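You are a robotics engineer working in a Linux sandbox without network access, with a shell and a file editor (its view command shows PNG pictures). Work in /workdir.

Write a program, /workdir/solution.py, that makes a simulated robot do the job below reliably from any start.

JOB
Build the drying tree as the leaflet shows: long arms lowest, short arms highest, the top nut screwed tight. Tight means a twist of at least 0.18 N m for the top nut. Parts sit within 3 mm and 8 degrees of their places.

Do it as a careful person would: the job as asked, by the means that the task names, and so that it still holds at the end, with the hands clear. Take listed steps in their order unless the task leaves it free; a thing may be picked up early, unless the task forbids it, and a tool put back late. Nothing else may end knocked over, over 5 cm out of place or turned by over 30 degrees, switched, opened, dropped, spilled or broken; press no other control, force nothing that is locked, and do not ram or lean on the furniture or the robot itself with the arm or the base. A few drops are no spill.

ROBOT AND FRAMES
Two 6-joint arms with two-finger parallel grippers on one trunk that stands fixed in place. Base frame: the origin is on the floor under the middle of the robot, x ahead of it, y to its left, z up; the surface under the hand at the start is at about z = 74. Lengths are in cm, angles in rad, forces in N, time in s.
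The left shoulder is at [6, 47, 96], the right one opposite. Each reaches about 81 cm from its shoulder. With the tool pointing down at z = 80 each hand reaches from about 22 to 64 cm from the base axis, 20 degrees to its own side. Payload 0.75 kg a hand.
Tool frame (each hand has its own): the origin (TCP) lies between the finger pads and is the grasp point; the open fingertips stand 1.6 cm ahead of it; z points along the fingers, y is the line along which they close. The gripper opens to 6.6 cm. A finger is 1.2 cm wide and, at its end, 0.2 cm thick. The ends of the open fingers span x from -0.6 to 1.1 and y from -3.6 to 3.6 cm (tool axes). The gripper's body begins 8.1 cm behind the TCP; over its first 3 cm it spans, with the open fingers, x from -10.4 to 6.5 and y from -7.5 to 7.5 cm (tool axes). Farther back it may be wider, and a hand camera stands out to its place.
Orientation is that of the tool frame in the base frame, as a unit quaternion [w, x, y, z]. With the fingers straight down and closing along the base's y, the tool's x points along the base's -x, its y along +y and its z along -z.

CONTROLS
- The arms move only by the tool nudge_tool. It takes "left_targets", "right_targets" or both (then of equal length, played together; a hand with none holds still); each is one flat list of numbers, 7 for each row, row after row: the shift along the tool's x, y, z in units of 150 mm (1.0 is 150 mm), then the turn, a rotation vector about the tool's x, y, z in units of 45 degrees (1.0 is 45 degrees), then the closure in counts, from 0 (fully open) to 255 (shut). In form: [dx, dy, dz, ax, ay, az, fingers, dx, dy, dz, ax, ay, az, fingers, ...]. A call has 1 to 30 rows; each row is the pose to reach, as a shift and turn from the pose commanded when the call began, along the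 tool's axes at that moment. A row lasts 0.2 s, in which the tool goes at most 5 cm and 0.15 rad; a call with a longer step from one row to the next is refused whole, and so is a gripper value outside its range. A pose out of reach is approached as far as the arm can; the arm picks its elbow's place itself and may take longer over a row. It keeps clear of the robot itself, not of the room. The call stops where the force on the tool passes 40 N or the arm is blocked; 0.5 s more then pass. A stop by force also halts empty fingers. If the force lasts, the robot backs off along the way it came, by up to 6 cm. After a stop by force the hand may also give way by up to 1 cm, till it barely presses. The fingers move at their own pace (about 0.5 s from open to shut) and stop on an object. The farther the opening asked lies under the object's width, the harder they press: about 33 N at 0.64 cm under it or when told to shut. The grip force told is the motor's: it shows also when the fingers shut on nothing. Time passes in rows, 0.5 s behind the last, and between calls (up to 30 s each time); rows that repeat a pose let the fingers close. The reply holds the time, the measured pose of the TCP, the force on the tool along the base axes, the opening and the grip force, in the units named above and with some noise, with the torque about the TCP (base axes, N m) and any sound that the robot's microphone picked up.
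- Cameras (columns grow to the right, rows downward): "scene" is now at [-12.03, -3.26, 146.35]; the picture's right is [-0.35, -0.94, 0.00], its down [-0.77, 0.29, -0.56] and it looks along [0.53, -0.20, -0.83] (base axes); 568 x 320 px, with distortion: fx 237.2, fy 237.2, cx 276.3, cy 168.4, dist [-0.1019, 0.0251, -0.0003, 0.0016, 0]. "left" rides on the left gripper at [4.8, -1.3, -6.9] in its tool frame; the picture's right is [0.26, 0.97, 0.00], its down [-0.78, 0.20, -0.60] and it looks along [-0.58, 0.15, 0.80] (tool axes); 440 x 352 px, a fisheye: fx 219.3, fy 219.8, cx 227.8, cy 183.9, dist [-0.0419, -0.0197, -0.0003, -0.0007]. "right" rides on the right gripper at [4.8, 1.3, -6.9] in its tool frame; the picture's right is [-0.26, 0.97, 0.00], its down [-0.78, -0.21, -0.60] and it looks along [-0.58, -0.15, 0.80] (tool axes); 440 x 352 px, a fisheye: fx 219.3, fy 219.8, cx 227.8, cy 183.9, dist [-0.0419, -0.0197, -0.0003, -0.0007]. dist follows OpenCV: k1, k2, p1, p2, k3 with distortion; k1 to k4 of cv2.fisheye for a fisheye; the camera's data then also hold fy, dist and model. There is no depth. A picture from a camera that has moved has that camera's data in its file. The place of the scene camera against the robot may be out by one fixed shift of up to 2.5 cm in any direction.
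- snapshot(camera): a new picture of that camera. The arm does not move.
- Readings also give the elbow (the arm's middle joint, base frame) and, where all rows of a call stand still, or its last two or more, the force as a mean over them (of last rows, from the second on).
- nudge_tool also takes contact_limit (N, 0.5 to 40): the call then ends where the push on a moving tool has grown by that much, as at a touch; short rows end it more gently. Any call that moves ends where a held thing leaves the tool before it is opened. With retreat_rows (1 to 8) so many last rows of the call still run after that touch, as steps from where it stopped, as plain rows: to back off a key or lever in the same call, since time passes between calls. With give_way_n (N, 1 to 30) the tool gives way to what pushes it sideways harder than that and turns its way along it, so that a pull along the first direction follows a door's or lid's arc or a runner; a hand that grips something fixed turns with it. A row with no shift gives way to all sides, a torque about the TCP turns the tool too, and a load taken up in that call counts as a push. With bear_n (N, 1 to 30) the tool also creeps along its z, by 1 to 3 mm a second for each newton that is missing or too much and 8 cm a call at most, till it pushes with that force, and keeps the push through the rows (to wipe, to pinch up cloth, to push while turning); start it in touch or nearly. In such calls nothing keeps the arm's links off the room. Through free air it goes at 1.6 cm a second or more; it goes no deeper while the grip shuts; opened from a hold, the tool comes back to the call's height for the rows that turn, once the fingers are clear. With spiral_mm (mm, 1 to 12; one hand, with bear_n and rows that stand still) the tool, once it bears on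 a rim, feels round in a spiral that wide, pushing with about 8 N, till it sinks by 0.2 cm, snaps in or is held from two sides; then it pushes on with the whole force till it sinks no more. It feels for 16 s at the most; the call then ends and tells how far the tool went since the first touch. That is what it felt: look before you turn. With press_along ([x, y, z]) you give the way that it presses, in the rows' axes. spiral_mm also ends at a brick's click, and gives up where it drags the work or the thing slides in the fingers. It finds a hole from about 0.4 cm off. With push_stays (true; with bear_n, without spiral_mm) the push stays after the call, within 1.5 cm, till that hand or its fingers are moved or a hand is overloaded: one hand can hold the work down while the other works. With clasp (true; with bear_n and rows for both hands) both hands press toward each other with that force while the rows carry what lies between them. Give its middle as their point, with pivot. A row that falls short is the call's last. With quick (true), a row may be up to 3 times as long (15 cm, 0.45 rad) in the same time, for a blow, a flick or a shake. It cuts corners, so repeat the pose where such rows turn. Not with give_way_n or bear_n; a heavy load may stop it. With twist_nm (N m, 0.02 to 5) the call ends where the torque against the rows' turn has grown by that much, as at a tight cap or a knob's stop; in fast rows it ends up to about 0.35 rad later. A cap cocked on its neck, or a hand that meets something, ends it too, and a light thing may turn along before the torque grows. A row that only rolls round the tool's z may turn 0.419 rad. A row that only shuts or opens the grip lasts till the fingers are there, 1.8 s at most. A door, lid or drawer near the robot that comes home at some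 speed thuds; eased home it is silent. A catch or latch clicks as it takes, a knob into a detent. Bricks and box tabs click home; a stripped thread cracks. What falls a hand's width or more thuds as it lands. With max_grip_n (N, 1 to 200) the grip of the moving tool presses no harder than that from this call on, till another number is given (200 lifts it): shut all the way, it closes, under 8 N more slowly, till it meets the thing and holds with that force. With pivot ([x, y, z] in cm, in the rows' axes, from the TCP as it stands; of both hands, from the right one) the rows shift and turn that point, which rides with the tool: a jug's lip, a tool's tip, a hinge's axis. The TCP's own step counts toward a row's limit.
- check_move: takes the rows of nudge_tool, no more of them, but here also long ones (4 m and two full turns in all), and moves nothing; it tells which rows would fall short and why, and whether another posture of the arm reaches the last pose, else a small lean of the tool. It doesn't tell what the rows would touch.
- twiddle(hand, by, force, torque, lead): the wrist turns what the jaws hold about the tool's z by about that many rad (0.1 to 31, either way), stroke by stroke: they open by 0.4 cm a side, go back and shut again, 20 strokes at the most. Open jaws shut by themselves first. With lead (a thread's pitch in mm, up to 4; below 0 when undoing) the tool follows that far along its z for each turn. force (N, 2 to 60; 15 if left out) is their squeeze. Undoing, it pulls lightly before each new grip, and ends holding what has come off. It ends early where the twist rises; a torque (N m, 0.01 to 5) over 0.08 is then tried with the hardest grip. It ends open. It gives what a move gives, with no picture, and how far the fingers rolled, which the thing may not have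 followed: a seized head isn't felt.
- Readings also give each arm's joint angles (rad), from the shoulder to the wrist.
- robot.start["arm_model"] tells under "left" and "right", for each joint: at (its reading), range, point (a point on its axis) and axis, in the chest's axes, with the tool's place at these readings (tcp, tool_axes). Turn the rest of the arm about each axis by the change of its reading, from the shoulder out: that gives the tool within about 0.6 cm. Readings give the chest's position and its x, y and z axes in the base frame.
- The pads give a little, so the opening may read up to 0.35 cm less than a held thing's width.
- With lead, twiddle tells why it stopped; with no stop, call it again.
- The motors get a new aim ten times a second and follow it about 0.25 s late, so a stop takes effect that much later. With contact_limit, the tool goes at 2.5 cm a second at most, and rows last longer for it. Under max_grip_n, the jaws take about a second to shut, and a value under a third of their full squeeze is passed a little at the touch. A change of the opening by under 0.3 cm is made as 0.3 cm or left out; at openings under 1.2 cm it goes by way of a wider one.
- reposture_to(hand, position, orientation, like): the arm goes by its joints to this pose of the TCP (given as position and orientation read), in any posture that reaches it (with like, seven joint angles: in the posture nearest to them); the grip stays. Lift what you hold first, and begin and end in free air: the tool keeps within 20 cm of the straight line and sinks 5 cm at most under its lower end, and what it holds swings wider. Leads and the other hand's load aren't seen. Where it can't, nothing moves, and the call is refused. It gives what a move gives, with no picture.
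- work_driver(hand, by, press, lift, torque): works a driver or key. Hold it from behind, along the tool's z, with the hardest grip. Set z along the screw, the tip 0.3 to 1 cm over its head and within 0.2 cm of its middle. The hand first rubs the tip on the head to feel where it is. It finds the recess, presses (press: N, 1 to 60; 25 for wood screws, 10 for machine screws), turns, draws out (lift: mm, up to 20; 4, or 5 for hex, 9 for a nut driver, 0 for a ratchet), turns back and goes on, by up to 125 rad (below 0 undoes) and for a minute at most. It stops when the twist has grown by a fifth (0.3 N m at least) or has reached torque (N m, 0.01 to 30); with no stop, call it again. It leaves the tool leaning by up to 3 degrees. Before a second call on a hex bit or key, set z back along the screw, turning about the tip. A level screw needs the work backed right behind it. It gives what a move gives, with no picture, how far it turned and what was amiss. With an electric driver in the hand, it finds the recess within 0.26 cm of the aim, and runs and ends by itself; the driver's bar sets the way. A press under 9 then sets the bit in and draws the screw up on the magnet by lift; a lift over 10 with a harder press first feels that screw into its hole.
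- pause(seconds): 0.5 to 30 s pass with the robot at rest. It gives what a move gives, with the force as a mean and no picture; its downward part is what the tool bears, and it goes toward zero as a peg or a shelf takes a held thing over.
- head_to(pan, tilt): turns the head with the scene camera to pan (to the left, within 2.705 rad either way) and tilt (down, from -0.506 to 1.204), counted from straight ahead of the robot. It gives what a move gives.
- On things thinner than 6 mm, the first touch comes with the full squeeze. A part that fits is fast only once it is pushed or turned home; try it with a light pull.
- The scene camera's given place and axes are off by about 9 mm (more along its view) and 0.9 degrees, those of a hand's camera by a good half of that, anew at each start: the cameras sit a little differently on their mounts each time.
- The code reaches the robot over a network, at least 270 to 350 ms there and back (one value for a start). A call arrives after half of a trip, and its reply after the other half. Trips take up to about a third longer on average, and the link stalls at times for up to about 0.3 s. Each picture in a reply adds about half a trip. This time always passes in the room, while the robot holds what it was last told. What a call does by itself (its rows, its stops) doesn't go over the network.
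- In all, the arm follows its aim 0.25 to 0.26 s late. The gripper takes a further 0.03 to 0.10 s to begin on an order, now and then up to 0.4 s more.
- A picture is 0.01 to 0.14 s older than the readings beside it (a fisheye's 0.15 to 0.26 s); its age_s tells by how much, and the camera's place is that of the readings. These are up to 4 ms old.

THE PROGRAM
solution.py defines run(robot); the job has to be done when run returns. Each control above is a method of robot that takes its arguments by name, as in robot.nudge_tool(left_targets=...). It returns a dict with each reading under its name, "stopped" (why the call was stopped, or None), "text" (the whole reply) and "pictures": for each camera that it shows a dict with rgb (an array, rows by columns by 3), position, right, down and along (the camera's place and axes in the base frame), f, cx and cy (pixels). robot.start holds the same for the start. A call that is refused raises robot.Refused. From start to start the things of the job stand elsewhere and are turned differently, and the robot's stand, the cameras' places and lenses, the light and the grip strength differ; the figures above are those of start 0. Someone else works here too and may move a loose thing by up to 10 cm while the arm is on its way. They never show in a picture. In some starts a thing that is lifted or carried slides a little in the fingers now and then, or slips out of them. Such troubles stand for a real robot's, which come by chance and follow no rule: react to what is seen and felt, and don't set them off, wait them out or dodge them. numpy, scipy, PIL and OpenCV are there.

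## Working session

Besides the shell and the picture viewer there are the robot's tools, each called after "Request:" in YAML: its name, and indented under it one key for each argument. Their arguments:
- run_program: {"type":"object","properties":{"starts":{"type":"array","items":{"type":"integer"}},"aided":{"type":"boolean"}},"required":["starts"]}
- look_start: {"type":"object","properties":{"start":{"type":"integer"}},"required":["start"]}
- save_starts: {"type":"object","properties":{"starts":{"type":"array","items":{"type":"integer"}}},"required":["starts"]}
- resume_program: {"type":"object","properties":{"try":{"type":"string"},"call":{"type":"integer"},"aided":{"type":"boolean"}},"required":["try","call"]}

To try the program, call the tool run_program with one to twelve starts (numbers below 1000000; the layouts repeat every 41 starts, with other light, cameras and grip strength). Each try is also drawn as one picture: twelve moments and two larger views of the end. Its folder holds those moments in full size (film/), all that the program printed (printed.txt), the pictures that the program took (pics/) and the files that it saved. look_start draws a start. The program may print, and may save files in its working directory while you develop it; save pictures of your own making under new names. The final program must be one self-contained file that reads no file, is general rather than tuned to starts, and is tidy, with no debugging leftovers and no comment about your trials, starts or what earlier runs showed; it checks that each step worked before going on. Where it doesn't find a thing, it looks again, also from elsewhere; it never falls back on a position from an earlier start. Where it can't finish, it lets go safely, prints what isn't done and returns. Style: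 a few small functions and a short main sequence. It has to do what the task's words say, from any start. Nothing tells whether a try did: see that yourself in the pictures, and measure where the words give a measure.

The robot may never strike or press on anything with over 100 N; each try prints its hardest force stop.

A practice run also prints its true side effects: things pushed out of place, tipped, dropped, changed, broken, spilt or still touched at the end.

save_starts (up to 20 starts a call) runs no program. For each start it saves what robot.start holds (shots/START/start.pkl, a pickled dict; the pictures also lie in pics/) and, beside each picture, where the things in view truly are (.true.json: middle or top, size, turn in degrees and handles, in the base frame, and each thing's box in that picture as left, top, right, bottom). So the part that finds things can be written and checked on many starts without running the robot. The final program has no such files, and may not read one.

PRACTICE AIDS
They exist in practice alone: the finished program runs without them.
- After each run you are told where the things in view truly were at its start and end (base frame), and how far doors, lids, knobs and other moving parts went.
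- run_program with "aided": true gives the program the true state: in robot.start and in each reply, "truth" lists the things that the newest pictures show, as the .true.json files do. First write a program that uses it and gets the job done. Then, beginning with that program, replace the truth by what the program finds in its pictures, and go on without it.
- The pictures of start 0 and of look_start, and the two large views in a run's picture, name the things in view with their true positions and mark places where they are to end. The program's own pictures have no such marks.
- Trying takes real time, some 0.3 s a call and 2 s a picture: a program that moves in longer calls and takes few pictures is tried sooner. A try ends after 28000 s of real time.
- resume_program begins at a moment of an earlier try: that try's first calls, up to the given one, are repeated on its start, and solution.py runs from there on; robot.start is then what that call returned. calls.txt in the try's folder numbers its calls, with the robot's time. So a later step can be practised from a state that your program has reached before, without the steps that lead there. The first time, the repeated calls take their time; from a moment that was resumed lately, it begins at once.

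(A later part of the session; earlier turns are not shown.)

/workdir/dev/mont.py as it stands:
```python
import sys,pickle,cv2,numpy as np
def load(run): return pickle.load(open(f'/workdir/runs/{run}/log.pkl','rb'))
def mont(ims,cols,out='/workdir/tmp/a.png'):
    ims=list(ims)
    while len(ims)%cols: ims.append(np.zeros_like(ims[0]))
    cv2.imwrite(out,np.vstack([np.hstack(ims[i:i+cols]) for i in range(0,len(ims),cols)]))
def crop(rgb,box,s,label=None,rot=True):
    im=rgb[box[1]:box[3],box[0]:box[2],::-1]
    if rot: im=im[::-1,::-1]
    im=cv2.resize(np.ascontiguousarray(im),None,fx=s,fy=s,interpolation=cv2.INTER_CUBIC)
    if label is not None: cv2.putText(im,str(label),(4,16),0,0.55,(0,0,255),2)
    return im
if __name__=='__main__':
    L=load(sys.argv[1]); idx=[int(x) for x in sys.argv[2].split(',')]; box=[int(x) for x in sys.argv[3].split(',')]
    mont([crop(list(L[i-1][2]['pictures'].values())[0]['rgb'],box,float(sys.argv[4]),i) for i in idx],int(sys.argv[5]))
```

Request:
run_program:
  starts: [2,17,37,40,12,9,3,21]
  aided: true

```text
start 2: the program ran to its end; ended at 95 s after 43 calls; force stops 0; side effects: none; picture: runs/009_start2/film.png
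truly, at the start (base frame, cm): drying tree foot middle [42.4, -10.4, 76.9], turned -88.0 degrees; drip dish middle [53.9, 17.5, 74.8], turned 70.0 degrees; post middle [51.4, -28.2, 80.1], turned -100.0 degrees; hub middle [57.6, -20.2, 75.0], turned -131.0 degrees; long arm middle [28.6, 5.0, 74.8], turned -31.0 degrees; long arm middle [30.1, -28.4, 76.5], turned -6.0 degrees; long arm middle [28.4, 12.4, 76.5], turned -29.0 degrees; long arm middle [29.7, -32.0, 76.5], turned -6.0 degrees; post middle [45.2, -28.6, 80.1], turned -104.0 degrees; hub middle [25.6, -61.9, 75.0], turned -78.0 degrees; medium arm middle [26.5, -3.6, 74.6], turned -56.0 degrees; medium arm middle [27.8, -35.4, 76.5], turned -6.0 degrees; medium arm middle [30.6, 19.5, 76.5], turned -29.0 degrees; medium arm middle [27.5, -39.0, 76.5], turned -6.0 degrees; threaded top post middle [55.1, -43.1, 79.5], turned -89.0 degrees; hub middle [47.1, -40.4, 75.0], turned -131.0 degrees
truly, at the end (base frame, cm): drying tree foot middle [42.4, -10.4, 76.9], turned -88.0 degrees; drip dish middle [53.9, 17.5, 74.8], turned 70.0 degrees; post middle [51.4, -28.2, 80.1], turned -100.0 degrees; hub middle [57.6, -20.2, 75.0], turned -131.0 degrees; long arm middle [28.6, 5.0, 74.8], turned -31.0 degrees; long arm middle [30.1, -28.4, 76.5], turned -6.0 degrees; long arm middle [28.4, 12.4, 76.5], turned -29.0 degrees; long arm middle [29.7, -32.0, 76.5], turned -6.0 degrees; post middle [45.2, -28.6, 80.1], turned -104.0 degrees; hub middle [25.6, -61.9, 75.0], turned -78.0 degrees; medium arm middle [26.5, -3.6, 74.6], turned -56.0 degrees; medium arm middle [27.8, -35.4, 76.5], turned -6.0 degrees; medium arm middle [30.6, 19.5, 76.5], turned -29.0 degrees; medium arm middle [27.5, -39.0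, 76.5], turned -6.0 degrees; threaded top post middle [55.1, -43.1, 79.5], turned -89.0 degrees; hub middle [47.1, -40.4, 75.0], turned -131.0 degrees

start 17: the program ran to its end; ended at 88 s after 42 calls; force stops 0; side effects: none; picture: runs/009_start17/film.png
truly, at the start (base frame, cm): drying tree foot middle [50.3, 6.7, 76.9], turned -90.0 degrees; drip dish middle [55.8, 30.4, 74.8], turned -84.0 degrees; post middle [52.9, -14.3, 80.1], turned -112.0 degrees; hub middle [63.8, -39.1, 75.0], turned -174.0 degrees; long arm middle [33.7, 29.8, 76.5], turned 0.0 degrees; long arm middle [38.8, -17.6, 76.5], turned -3.0 degrees; long arm middle [33.6, 33.4, 76.5], turned 0.0 degrees; long arm middle [29.0, -10.9, 74.6], turned 15.0 degrees; post middle [59.4, -16.5, 80.1], turned -81.0 degrees; hub middle [70.2, -27.2, 75.0], turned -147.0 degrees; medium arm middle [32.1, 36.9, 76.5], turned 0.0 degrees; medium arm middle [32.7, -0.8, 74.6], turned 69.0 degrees; medium arm middle [32.1, 40.5, 76.5], turned 0.0 degrees; medium arm middle [46.5, -18.4, 74.6], turned -92.0 degrees; threaded top post middle [66.2, -14.3, 79.5], turned -117.0 degrees; hub middle [48.1, -34.8, 75.0], turned -67.0 degrees
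truly, at the end (base frame, cm): drying tree foot middle [50.3, 6.7, 76.9], turned -90.0 degrees; drip dish middle [55.8, 30.4, 74.8], turned -84.0 degrees; post middle [52.9, -14.3, 80.1], turned -112.0 degrees; hub middle [63.8, -39.1, 75.0], turned -174.0 degrees; long arm middle [33.7, 29.8, 76.5], turned 0.0 degrees; long arm middle [38.8, -17.6, 76.5], turned -3.0 degrees; long arm middle [33.6, 33.4, 76.5], turned 0.0 degrees; long arm middle [29.0, -10.9, 74.6], turned 15.0 degrees; post middle [59.4, -16.5, 80.1], turned -81.0 degrees; hub middle [70.2, -27.2, 75.0], turned -147.0 degrees; medium arm middle [32.1, 36.9, 76.5], turned 0.0 degrees; medium arm middle [32.7, -0.8, 74.6], turned 69.0 degrees; medium arm middle [32.1, 40.5, 76.5], turned 0.0 degrees; medium arm middle [46.5, -18.4, 74.6], turned -92.0 degrees; threaded top post middle [66.2, -14.3, 79.5], turned -117.0 degrees; hub middle [48.1, -34.8, 75.0], turned -67.0 degrees

start 37: the program ran to its end; ended at 96 s after 42 calls; force stops 0; side effects: none; picture: runs/009_start37/film.png
truly, at the start (base frame, cm): drying tree foot middle [43.2, -6.5, 76.9], turned 6.0 degrees; drip dish middle [51.3, 22.0, 74.8], turned 169.0 degrees; post middle [47.5, -19.8, 80.1], turned -60.0 degrees; hub middle [41.3, -45.6, 75.0], turned 112.0 degrees; long arm middle [31.9, 20.3, 76.5], turned 12.0 degrees; long arm middle [40.9, -28.9, 75.1], turned 85.0 degrees; long arm middle [41.9, 8.5, 74.6], turned 4.0 degrees; long arm middle [29.7, -23.1, 74.6], turned 161.0 degrees; post middle [46.9, -37.0, 80.1], turned -79.0 degrees; hub middle [70.0, -42.4, 75.0], turned -26.0 degrees; medium arm middle [44.8, 45.1, 74.6], turned -129.0 degrees; medium arm middle [29.4, -34.3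, 76.5], turned 3.0 degrees; medium arm middle [28.2, 30.6, 76.5], turned 12.0 degrees; medium arm middle [29.6, -37.9, 76.5], turned 3.0 degrees; threaded top post middle [59.3, -29.3, 79.5], turned -59.0 degrees; hub middle [58.0, -40.2, 75.0], turned -158.0 degrees
truly, at the end (base frame, cm): drying tree foot middle [43.2, -6.5, 76.9], turned 6.0 degrees; drip dish middle [51.3, 22.0, 74.8], turned 169.0 degrees; post middle [47.5, -19.8, 80.1], turned -60.0 degrees; hub middle [41.3, -45.6, 75.0], turned 112.0 degrees; long arm middle [31.9, 20.3, 76.5], turned 12.0 degrees; long arm middle [40.9, -28.9, 75.1], turned 85.0 degrees; long arm middle [41.9, 8.5, 74.6], turned 4.0 degrees; long arm middle [29.7, -23.1, 74.6], turned 161.0 degrees; post middle [46.9, -37.0, 80.1], turned -79.0 degrees; hub middle [70.0, -42.4, 75.0], turned -26.0 degrees; medium arm middle [44.8, 45.1, 74.6], turned -129.0 degrees; medium arm middle [29.4, -34.3, 76.5], turned 3.0 degrees; medium arm middle [28.2, 30.6, 76.5], turned 12.0 degrees; medium arm middle [29.6, -37.9, 76.5], turned 3.0 degrees; threaded top post middle [59.3, -29.3, 79.5], turned -59.0 degrees; hub middle [58.0, -40.2, 75.0], turned -158.0 degrees

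start 40: the program ran to its end; ended at 91 s after 42 calls; force stops 0; side effects: none; picture: runs/009_start40/film.png
truly, at the start (base frame, cm): drying tree foot middle [42.0, -8.5, 76.9], turned 88.0 degrees; drip dish middle [59.8, 20.3, 74.8], turned 175.0 degrees; post middle [60.9, -14.1, 80.1], turned -124.0 degrees; hub middle [63.0, -4.2, 75.0], turned 110.0 degrees; long arm middle [31.4, 12.3, 75.1], turned -101.0 degrees; long arm middle [37.6, -26.1, 76.5], turned -8.0 degrees; long arm middle [43.8, 17.8, 74.6], turned -92.0 degrees; long arm middle [37.1, -29.7, 76.5], turned -8.0 degrees; post middle [53.0, -31.1, 80.1], turned -89.0 degrees; hub middle [58.5, -39.1, 75.0], turned -13.0 degrees; medium arm middle [57.3, 38.7, 74.6], turned -157.0 degrees; medium arm middle [35.1, -33.0, 76.5], turned -8.0 degrees; medium arm middle [35.0, 27.8, 76.5], turned 0.0 degrees; medium arm middle [34.6, -36.6, 76.5], turned -8.0 degrees; threaded top post middle [50.9, -26.6, 79.5], turned -67.0 degrees; hub middle [48.0, -41.1, 75.0], turned -174.0 degrees
truly, at the end (base frame, cm): drying tree foot middle [42.0, -8.5, 76.9], turned 88.0 degrees; drip dish middle [59.8, 20.3, 74.8], turned 175.0 degrees; post middle [60.9, -14.1, 80.1], turned -124.0 degrees; hub middle [63.0, -4.2, 75.0], turned 110.0 degrees; long arm middle [31.4, 12.3, 75.1], turned -101.0 degrees; long arm middle [37.6, -26.1, 76.5], turned -8.0 degrees; long arm middle [43.8, 17.8, 74.6], turned -92.0 degrees; long arm middle [37.1, -29.7, 76.5], turned -8.0 degrees; post middle [53.0, -31.1, 80.1], turned -89.0 degrees; hub middle [58.5, -39.1, 75.0], turned -13.0 degrees; medium arm middle [57.3, 38.7, 74.6], turned -157.0 degrees; medium arm middle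 [35.1, -33.0, 76.5], turned -8.0 degrees; medium arm middle [35.0, 27.8, 76.5], turned 0.0 degrees; medium arm middle [34.6, -36.6, 76.5], turned -8.0 degrees; threaded top post middle [50.9, -26.6, 79.5], turned -67.0 degrees; hub middle [48.0, -41.1, 75.0], turned -174.0 degrees

start 12: the program ran to its end; ended at 95 s after 43 calls; force stops 0; side effects: none; picture: runs/009_start12/film.png
truly, at the start (base frame, cm): drying tree foot middle [41.4, 7.3, 76.9], turned -94.0 degrees; drip dish middle [55.4, 30.1, 74.8], turned 180.0 degrees; post middle [67.8, -11.4, 80.1], turned -88.0 degrees; hub middle [55.6, 2.6, 75.0], turned -31.0 degrees; long arm middle [34.6, 16.2, 74.6], turned -155.0 degrees; long arm middle [35.9, -17.1, 76.5], turned 1.0 degrees; long arm middle [36.5, 30.6, 76.5], turned 0.0 degrees; long arm middle [36.0, -20.7, 76.5], turned 1.0 degrees; post middle [51.7, -24.0, 80.1], turned -103.0 degrees; hub middle [59.7, -28.4, 75.0], turned -99.0 degrees; medium arm middle [31.0, 22.8, 74.6], turned 0.0 degrees; medium arm middle [55.0, -11.5, 74.6], turned 113.0 degrees; medium arm middle [35.0, 37.8, 76.5], turned 0.0 degrees; medium arm middle [28.9, -39.2, 74.6], turned -41.0 degrees; threaded top post middle [70.9, -16.6, 79.5], turned -86.0 degrees; hub middle [33.8, -8.1, 75.0], turned 135.0 degrees
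truly, at the end (base frame, cm): drying tree foot middle [41.4, 7.3, 76.9], turned -94.0 degrees; drip dish middle [55.4, 30.1, 74.8], turned 180.0 degrees; post middle [67.8, -11.4, 80.1], turned -88.0 degrees; hub middle [55.6, 2.6, 75.0], turned -31.0 degrees; long arm middle [34.6, 16.2, 74.6], turned -155.0 degrees; long arm middle [35.9, -17.1, 76.5], turned 1.0 degrees; long arm middle [36.5, 30.6, 76.5], turned 0.0 degrees; long arm middle [36.0, -20.7, 76.5], turned 1.0 degrees; post middle [51.7, -24.0, 80.1], turned -103.0 degrees; hub middle [59.7, -28.4, 75.0], turned -99.0 degrees; medium arm middle [31.0, 22.8, 74.6], turned 0.0 degrees; medium arm middle [55.0, -11.5, 74.6], turned 113.0 degrees; medium arm middle [35.0, 37.8, 76.5], turned 0.0 degrees; medium arm middle [28.9, -39.2, 74.6], turned -41.0 degrees; threaded top post middle [70.9, -16.6, 79.5], turned -86.0 degrees; hub middle [33.8, -8.1, 75.0], turned 135.0 degrees

start 9: the program ran to its end; ended at 92 s after 42 calls; force stops 0; side effects: none; picture: runs/009_start9/film.png
truly, at the start (base frame, cm): drying tree foot middle [40.8, -5.0, 76.9], turned -90.0 degrees; drip dish middle [58.0, 17.9, 74.8], turned -92.0 degrees; post middle [56.0, -23.8, 80.1], turned -98.0 degrees; hub middle [43.9, -24.5, 75.0], turned -79.0 degrees; long arm middle [35.7, 9.9, 74.6], turned -16.0 degrees; long arm middle [28.2, -24.1, 76.5], turned 10.0 degrees; long arm middle [29.2, 22.7, 76.5], turned 1.0 degrees; long arm middle [43.9, -16.8, 74.6], turned -2.0 degrees; post middle [57.4, -31.6, 80.1], turned -53.0 degrees; hub middle [59.3, -44.3, 75.0], turned -46.0 degrees; medium arm middle [27.7, 26.3, 76.5], turned 1.0 degrees; medium arm middle [46.7, -55.4,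 74.6], turned 1.0 degrees; medium arm middle [46.6, 28.5, 74.6], turned 90.0 degrees; medium arm middle [28.6, -35.0, 76.5], turned 10.0 degrees; threaded top post middle [48.7, -31.5, 79.5], turned -98.0 degrees; hub middle [47.3, -43.6, 75.0], turned -118.0 degrees
truly, at the end (base frame, cm): drying tree foot middle [40.8, -5.0, 76.9], turned -90.0 degrees; drip dish middle [58.0, 17.9, 74.8], turned -92.0 degrees; post middle [56.0, -23.8, 80.1], turned -98.0 degrees; hub middle [43.9, -24.5, 75.0], turned -79.0 degrees; long arm middle [35.7, 9.9, 74.6], turned -16.0 degrees; long arm middle [28.2, -24.1, 76.5], turned 10.0 degrees; long arm middle [29.2, 22.7, 76.5], turned 1.0 degrees; long arm middle [43.9, -16.8, 74.6], turned -2.0 degrees; post middle [57.4, -31.6, 80.1], turned -53.0 degrees; hub middle [59.3, -44.3, 75.0], turned -46.0 degrees; medium arm middle [27.7, 26.3, 76.5], turned 1.0 degrees; medium arm middle [46.7, -55.4, 74.6], turned 1.0 degrees; medium arm middle [46.6, 28.5, 74.6], turned 90.0 degrees; medium arm middle [28.6, -35.0, 76.5], turned 10.0 degrees; threaded top post middle [48.7, -31.5, 79.5], turned -98.0 degrees; hub middle [47.3, -43.6, 75.0], turned -118.0 degrees

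start 3: the program ran to its end; ended at 93 s after 42 calls; force stops 0; side effects: none; picture: runs/009_start3/film.png
truly, at the start (base frame, cm): drying tree foot middle [50.7, -0.3, 76.9], turned 95.0 degrees; drip dish middle [51.2, 25.9, 74.8], turned 169.0 degrees; post middle [59.3, -13.1, 80.1], turned -101.0 degrees; hub middle [27.0, -9.6, 75.0], turned -139.0 degrees; long arm middle [23.2, 5.2, 75.5], turned -92.0 degrees; long arm middle [30.9, -23.0, 76.5], turned -7.0 degrees; long arm middle [30.1, 6.2, 74.6], turned -21.0 degrees; long arm middle [30.5, -26.6, 76.5], turned -7.0 degrees; post middle [48.0, -24.1, 80.1], turned -59.0 degrees; hub middle [43.0, -14.7, 75.0], turned 14.0 degrees; medium arm middle [31.1, 28.2, 76.5], turned -2.0 degrees; medium arm middle [28.6, -29.9, 76.5], turned -7.0 degrees; medium arm middle [31.2, 31.8, 76.5], turned -2.0 degrees; medium arm middle [28.1, -33.5, 76.5], turned -7.0 degrees; threaded top post middle [43.7, -33.0, 79.5], turned -82.0 degrees; hub middle [63.5, -34.4, 75.0], turned 41.0 degrees
truly, at the end (base frame, cm): drying tree foot middle [50.7, -0.3, 76.9], turned 95.0 degrees; drip dish middle [51.2, 25.9, 74.8], turned 169.0 degrees; post middle [59.3, -13.1, 80.1], turned -101.0 degrees; hub middle [27.0, -9.6, 75.0], turned -139.0 degrees; long arm middle [23.2, 5.2, 75.5], turned -92.0 degrees; long arm middle [30.9, -23.0, 76.5], turned -7.0 degrees; long arm middle [30.1, 6.2, 74.6], turned -21.0 degrees; long arm middle [30.5, -26.6, 76.5], turned -7.0 degrees; post middle [48.0, -24.1, 80.1], turned -59.0 degrees; hub middle [43.0, -14.7, 75.0], turned 14.0 degrees; medium arm middle [31.1, 28.2, 76.5], turned -2.0 degrees; medium arm middle [28.6, -29.9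, 76.5], turned -7.0 degrees; medium arm middle [31.2, 31.8, 76.5], turned -2.0 degrees; medium arm middle [28.1, -33.5, 76.5], turned -7.0 degrees; threaded top post middle [43.7, -33.0, 79.5], turned -82.0 degrees; hub middle [63.5, -34.4, 75.0], turned 41.0 degrees

start 21: the program ran to its end; ended at 94 s after 42 calls; force stops 0; side effects: none; picture: runs/009_start21/film.png
truly, at the start (base frame, cm): drying tree foot middle [47.3, -11.0, 76.9], turned -94.0 degrees; drip dish middle [57.6, 9.6, 74.8], turned -47.0 degrees; post middle [49.3, -38.1, 80.1], turned -72.0 degrees; hub middle [52.3, -30.2, 75.0], turned -38.0 degrees; long arm middle [36.5, 12.0, 76.5], turned 0.0 degrees; long arm middle [35.6, -29.0, 76.5], turned 12.0 degrees; long arm middle [36.5, 15.6, 76.5], turned 0.0 degrees; long arm middle [36.3, -32.6, 76.5], turned 12.0 degrees; post middle [60.8, -27.0, 80.1], turned -87.0 degrees; hub middle [61.8, -5.2, 75.0], turned -92.0 degrees; medium arm middle [55.9, 31.9, 74.6], turned 169.0 degrees; medium arm middle [29.9, -19.4, 74.6], turned -17.0 degrees; medium arm middle [35.0, 22.8, 76.5], turned 0.0 degrees; medium arm middle [50.9, -56.6, 74.6], turned -170.0 degrees; threaded top post middle [61.8, -45.3, 79.5], turned -96.0 degrees; hub middle [48.1, -46.4, 75.0], turned -6.0 degrees
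truly, at the end (base frame, cm): drying tree foot middle [47.3, -11.0, 76.9], turned -94.0 degrees; drip dish middle [57.6, 9.6, 74.8], turned -47.0 degrees; post middle [49.3, -38.1, 80.1], turned -72.0 degrees; hub middle [52.3, -30.2, 75.0], turned -38.0 degrees; long arm middle [36.5, 12.0, 76.5], turned 0.0 degrees; long arm middle [35.6, -29.0, 76.5], turned 12.0 degrees; long arm middle [36.5, 15.6, 76.5], turned 0.0 degrees; long arm middle [36.3, -32.6, 76.5], turned 12.0 degrees; post middle [60.8, -27.0, 80.1], turned -87.0 degrees; hub middle [61.8, -5.2, 75.0], turned -92.0 degrees; medium arm middle [55.9, 31.9, 74.6], turned 169.0 degrees; medium arm middle [29.9, -19.4, 74.6], turned -17.0 degrees; medium arm middle [35.0, 22.8, 76.5], turned 0.0 degrees; medium arm middle [50.9, -56.6, 74.6], turned -170.0 degrees; threaded top post middle [61.8, -45.3, 79.5], turned -96.0 degrees; hub middle [48.1, -46.4, 75.0], turned -6.0 degrees
```

```bash
cd /workdir; python3 - <<'E'
import sys; sys.path.insert(0,'/workdir/dev')
from mont import *
import glob
L=load(glob.glob('runs/009_start2')[0][5:])
P=[(i,k['camera'],r['pictures'][k['camera']]) for i,(n,k,r) in enumerate(L) if n=='snapshot']
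mont([crop(p['rgb'],(0,0,440,352),0.9,c+str(j),rot=False) for j,(i,c,p) in enumerate(P[1:])],5)
E
```

```text
(no output)
```

View /workdir/tmp/a.png

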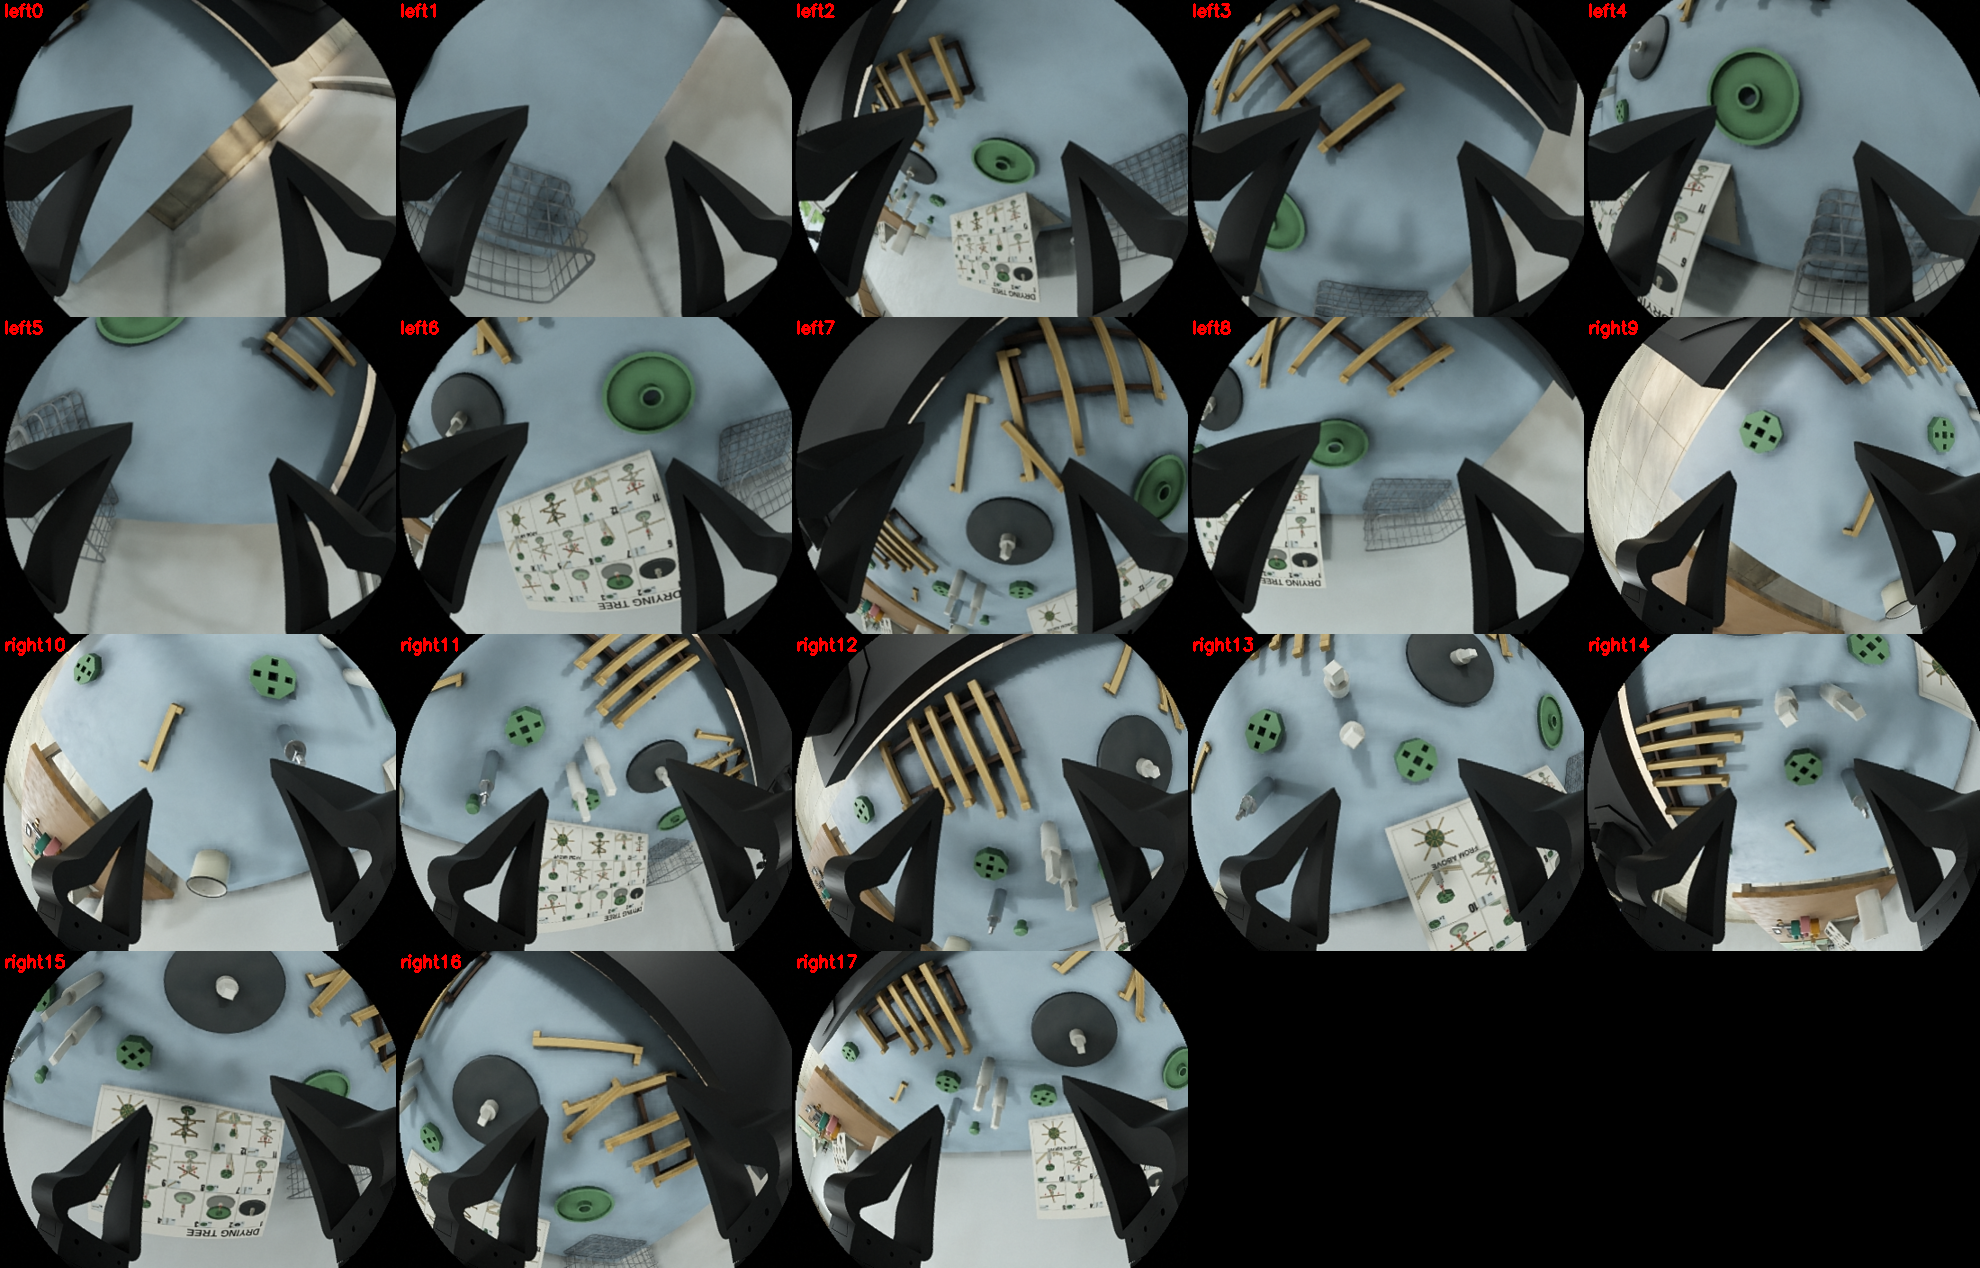

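```bash
cd /workdir && ls -la . src dev runs && cat src/p1_geometry.py && cat src/p4_hand.py
```

```text
.:
total 52
drwxr-xr-x  9 agent agent  4096 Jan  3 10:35 .
drwxr-xr-x 22 root  root   4096 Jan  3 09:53 ..
drwxr-xr-x  2 agent agent  4096 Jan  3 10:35 dev
drwxr-xr-x  2 agent agent  4096 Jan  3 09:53 pics
drwxr-xr-x 16 agent agent  4096 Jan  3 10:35 runs
drwxr-xr-x 46 agent agent  4096 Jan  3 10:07 shots
-rw-r--r--  1 agent agent 10324 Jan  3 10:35 solution.py
drwxr-xr-x  2 agent agent  4096 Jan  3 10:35 src
drwxr-xr-x  3 agent agent  4096 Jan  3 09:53 start0
drwxr-xr-x  2 agent agent  4096 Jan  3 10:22 tmp

dev:
total 92
drwxr-xr-x 2 agent agent 4096 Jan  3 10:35 .
drwxr-xr-x 9 agent agent 4096 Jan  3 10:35 ..
-rw-r--r-- 1 agent agent 3618 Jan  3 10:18 base0.py
-rw-r--r-- 1 agent agent 1197 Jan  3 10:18 c1.py
-rw-r--r-- 1 agent agent  931 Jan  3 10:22 c2.py
-rw-r--r-- 1 agent agent 1599 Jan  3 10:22 c3.py
-rw-r--r-- 1 agent agent 1909 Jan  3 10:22 c4.py
-rw-r--r-- 1 agent agent 1110 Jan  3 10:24 c5.py
-rw-r--r-- 1 agent agent 4677 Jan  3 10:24 c6.py
-rw-r--r-- 1 agent agent 1635 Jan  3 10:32 c7.py
-rw-r--r-- 1 agent agent 1736 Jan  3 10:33 c8.py
-rw-r--r-- 1 agent agent 2707 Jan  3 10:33 c9.py
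-rw-r--r-- 1 agent agent  500 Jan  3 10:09 e1.py
-rw-r--r-- 1 agent agent 1759 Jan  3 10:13 e2.py
-rw-r--r-- 1 agent agent 2180 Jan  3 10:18 e3.py
-rw-r--r-- 1 agent agent 2034 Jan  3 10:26 e4.py
-rw-r--r-- 1 agent agent  904 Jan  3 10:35 e5.py
-rw-r--r-- 1 agent agent  378 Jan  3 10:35 logbot.py
-rw-r--r-- 1 agent agent  882 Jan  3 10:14 mont.py
-rw-r--r-- 1 agent agent 8578 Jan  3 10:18 vis0.py

runs:
total 64
drwxr-xr-x 16 agent agent 4096 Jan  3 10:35 .
drwxr-xr-x  9 agent agent 4096 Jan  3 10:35 ..
drwxr-xr-x  3 agent agent 4096 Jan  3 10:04 002_start1
drwxr-xr-x  4 agent agent 4096 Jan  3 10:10 005_start17
drwxr-xr-x  4 agent agent 4096 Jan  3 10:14 006_start17
drwxr-xr-x  4 agent agent 4096 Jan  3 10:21 007_start3
drwxr-xr-x  4 agent agent 4096 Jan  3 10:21 007_start44
drwxr-xr-x  4 agent agent 4096 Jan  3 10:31 008_start7
drwxr-xr-x  4 agent agent 4096 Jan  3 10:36 009_start12
drwxr-xr-x  4 agent agent 4096 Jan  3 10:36 009_start17
drwxr-xr-x  4 agent agent 4096 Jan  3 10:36 009_start2
drwxr-xr-x  4 agent agent 4096 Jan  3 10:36 009_start21
drwxr-xr-x  4 agent agent 4096 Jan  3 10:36 009_start3
drwxr-xr-x  4 agent agent 4096 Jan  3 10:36 009_start37
drwxr-xr-x  4 agent agent 4096 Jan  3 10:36 009_start40
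drwxr-xr-x  4 agent agent 4096 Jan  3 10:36 009_start9

src:
total 20
drwxr-xr-x 2 agent agent 4096 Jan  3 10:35 .
drwxr-xr-x 9 agent agent 4096 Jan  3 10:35 ..
-rw-r--r-- 1 agent agent 4086 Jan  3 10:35 p1_geometry.py
-rw-r--r-- 1 agent agent 4956 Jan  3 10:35 p4_hand.py
"""Builds the drying tree: foot, dish, three storeys (post, hub, four arms) and the top nut.

Lengths are in cm and angles in rad. A pose is a 4x4 matrix in the base frame. Every part is found
by fitting its edges in the hand cameras' pictures; every move is checked against all known parts.
"""
import itertools
from functools import cached_property

import cv2
import numpy as np
from scipy import ndimage
from scipy.optimize import least_squares
from scipy.spatial.distance import cdist

TABLE = 74.0


class Trouble(Exception):
    """A step did not work."""


# ------------------------------------------------------------------ poses and the arms' geometry

def pose(place=(0, 0, 0), turn=(0, 0, 0)):
    """The pose with this place and this rotation (a vector or a matrix)."""
    T = np.eye(4)
    T[:3, 3] = place
    T[:3, :3] = turn if np.ndim(turn) == 2 else cv2.Rodrigues(np.array(turn, float))[0]
    return T


def spin(axis, angle):
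    """A turn about the x (0), y (1) or z (2) axis."""
    T, i, j = np.eye(4), (axis + 1) % 3, (axis + 2) % 3
    T[i, i] = T[j, j] = np.cos(angle)
    T[j, i] = np.sin(angle)
    T[i, j] = -T[j, i]
    return T


def inverse(T):
    return pose(-T[:3, :3].T @ T[:3, 3], T[:3, :3].T)


def carry(T, points):
    return np.asarray(points, float) @ T[:3, :3].T + T[:3, 3]


def screw(T):
    """A pose as six numbers: its place and its rotation vector."""
    return np.r_[T[:3, 3], cv2.Rodrigues(T[:3, :3].copy())[0].ravel()]


def unscrew(x):
    return pose(x[:3], x[3:6])


def gap(A, B):
    """The shift and the turn, along the base axes, that lead from pose A to pose B."""
    return screw(pose(B[:3, 3] - A[:3, 3], B[:3, :3] @ A[:3, :3].T))


def raised(T, height):
    return pose((0, 0, height)) @ T


def length(v):
    return np.linalg.norm(v, axis=-1)


def unit(v):
    return v / (length(v)[..., None] + 1e-12)


DOWN = spin(1, np.pi)
MIRROR = {"right": np.eye(4), "left": np.diag([1.0, -1, 1, 1])}
SHOULDER, UPPER_ARM, FOREARM, HAND = pose((6, -47, 96)), pose((6, 0, 30)), pose((0, 0, 30)), pose((0, 0, 20))
JOINT_LOW = np.array([-1.6, -1.2, 0.53, -2.7, 0.3, -2.95])
JOINT_HIGH = np.array([2.2, 1.17, 2.9, 2.7, 2.1, 2.95])


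def links(side, q):
    """The poses of the elbow, the wrist and the tool at the joint angles q."""
    elbow = SHOULDER @ spin(2, q[0]) @ spin(1, q[1]) @ UPPER_ARM
    wrist = elbow @ spin(1, q[2]) @ FOREARM
    tool = wrist @ spin(2, q[3]) @ spin(1, q[4]) @ spin(2, q[5]) @ HAND
    return [MIRROR[side] @ T @ MIRROR[side] for T in (elbow, wrist, tool)]


def tool_at(side, q):
    return links(side, q)[2]


def joints_for(side, T):
    """The joint angles for a tool pose; the arm is left stretched where the pose is too far."""
    T = MIRROR[side] @ T @ MIRROR[side]
    wrist = T[:3, 3] - HAND[2, 3] * T[:3, 2] - SHOULDER[:3, 3]
    upper, fore, crank = length(UPPER_ARM[:3, 3]), FOREARM[2, 3], np.arctan2(UPPER_ARM[0, 3], UPPER_ARM[2, 3])
    bend = np.arccos(np.clip((wrist @ wrist - upper ** 2 - fore ** 2) / (2 * upper * fore), -1, 1))
    waist = np.arctan2(wrist[1], wrist[0])
    lean = np.arctan2(length(wrist[:2]), wrist[2]) - np.arctan2(fore * np.sin(bend), upper + fore * np.cos(bend))
    M = (spin(2, waist) @ spin(1, lean + bend)).T @ T
    return np.array([waist, lean - crank, bend + crank, np.arctan2(M[1, 2], M[0, 2]),
                     np.arccos(np.clip(M[2, 2], -1, 1)), np.arctan2(M[2, 1], -M[2, 0])])


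def joint_room(q):
    """How far the joints are from their nearest limit; below zero the posture is out of reach."""
    return min((q - JOINT_LOW).min(), (JOINT_HIGH - q).min())


def jacobian(side, q, held=np.eye(4)):
    """How a pose that rides with the tool moves with each joint (6 x 6, base axes)."""
    T = tool_at(side, q) @ held
    return np.array([gap(T, tool_at(side, q + step) @ held) for step in np.eye(6) * 1e-4]).T / 1e-4


def looking(place, heading, pitch=0.0, roll=0.0):
    """A downward tool pose whose camera faces the heading; pitch lifts its gaze."""
    return pose(place) @ spin(2, heading) @ spin(1, -pitch) @ spin(0, roll) @ DOWN


# ------------------------------------------------------------------ moving a hand

OPEN = 6.6
FRICTION = np.array([5.5, 8, 8, 3, 2, 6]) * 1e-3  # how far each joint's aim leads it before it slides
STIFFNESS = np.array([43, 265, 227, 10.4, 37.1, 10.4])  # N m per rad


class Hand:
    """One arm with its gripper and camera. Joint angles are true ones: the readings plus an offset."""

    def __init__(self, robot, side):
        self.robot, self.side = robot, side
        self.offset, self.lead = np.zeros(6), np.zeros(6)
        self.closure, self.held, self.hold = 0, None, None
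        self.note(robot.start)
        self.stated_mount = inverse(tool_at(side, self.read)) @ camera_pose(robot.start["pictures"][side])
        self.mount = self.stated_mount

    def note(self, reply):
        w, *v = unit(np.array(reply[self.side + "_orientation"], float))
        turn = unit(np.array(v)) * 2 * np.arctan2(length(v), w)
        self.read = joints_for(self.side, pose(reply[self.side + "_position"], turn))
        self.width = reply[self.side + "_grip_width"]
        self.force = np.array(reply.get(self.side + "_mean force", reply[self.side + "_force"]))
        self.reply = reply

    @property
    def q(self):
        return self.read + self.offset

    @property
    def tool(self):
        return tool_at(self.side, self.q)

    def play(self, aims, pressing=False, **options):
        """Sends joint aims, one a row. Unless it presses, the aim is taken to lead by the friction at most."""
        back = inverse(tool_at(self.side, self.read + self.lead))
        units = np.repeat([15, np.pi / 4], 3)
        rows = [np.r_[screw(back @ tool_at(self.side, aim - self.offset)) / units, self.closure] for aim in aims]
        reply = self.robot.nudge_tool(**{self.side + "_targets": np.ravel(rows).tolist()}, **options)
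        self.note(reply)
        self.lead = np.zeros(6) if reply["stopped"] else aims[-1] - self.q
        if not pressing:
            self.lead = np.clip(self.lead, -FRICTION, FRICTION)
        return not reply["stopped"]

    def follow(self, path, speed=3.5):
        """Runs along a list of postures at so many cm a row, starting and ending gently."""
        path = np.array([self.q + self.lead, *path])
        fine = np.vstack([np.linspace(a, b, 20, endpoint=False) for a, b in zip(path, path[1:])] + [path[-1:]])
        tools = [tool_at(self.side, q) for q in fine]
        steps = np.array([gap(A, B) for A, B in zip(tools, tools[1:])])
        rows = np.r_[0, np.cumsum(np.maximum.reduce([length(steps[:, :3]) / speed, length(steps[:, 3:]) / 0.12,
                                                      abs(np.diff(fine, axis=0)).max(1) / 0.14]) + 1e-9)]
        calls = int(rows[-1] // 20) + 1
        share = rows[-1] / calls
        ease = np.minimum(np.minimum(*np.array([[1], [-1]]) * np.arange(int(share) + 3) + [[1], [int(share) + 3]]), 3)
        for call in range(calls):
            at = share * (call + np.cumsum(ease) / ease.sum()) if share > 1 else [share / 2, share]
            aims = np.array([np.interp(at, rows, joint) for joint in fine.T]).T
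            moved = aims[-1] - aims[max(len(aims) - 4, 0)]
            push = FRICTION * np.tanh(moved / 0.004)
            if not self.play([*(aims + push), aims[-1] + push]):
                raise Trouble(f"the {self.side} hand was stopped: {self.reply['stopped']}")
            self.lead = np.where(abs(moved) > 0.02, push, self.lead)

    def shift(self, change, rows=3, **options):
        """A small move of the joints, with their friction taken up first so that they start together."""
        lead = np.where(abs(change) > 5e-4, FRICTION * np.sign(change), self.lead / 2)
        aims = [self.q + lead + change * k / rows for k in range(1, rows + 1)]
        return self.play(aims + aims[-1:], **options)

    def settle(self, goal, held=np.eye(4), within=(0.05, 0.1, 0.012), tries=8):
        """Brings a pose that rides with the tool to the goal, within so much sideways, in height and in turn."""
        scale = 1 / np.repeat(within, [2, 1, 3])
        for _ in range(tries):
            miss = gap(self.tool @ held, goal) * scale
            if max(length(miss[:2]), abs(miss[2]), length(miss[3:])) < 1:
                return True
            J = jacobian(self.side, self.q, held) * scale[:, None]
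            change = np.r_[0, 0, 0, np.linalg.lstsq(J[:, 3:], miss, rcond=None)[0]]  # the wrist moves more finely
            if length(miss - J @ change) > 0.75:
                change = joints_for(self.side, goal @ inverse(held)) - self.q
            self.shift(change, rows=int(np.clip(abs(change).max() / 0.02, 2, 12)))
        return False

    def jaws(self, width, **options):
        self.closure = float(np.clip(255 * (1 - width / OPEN), 0, 255))
        self.play([self.q + self.lead] * 5, pressing=True, **options)

    def look(self):
        return View(self.robot.snapshot(camera=self.side)["pictures"][self.side], self)
```

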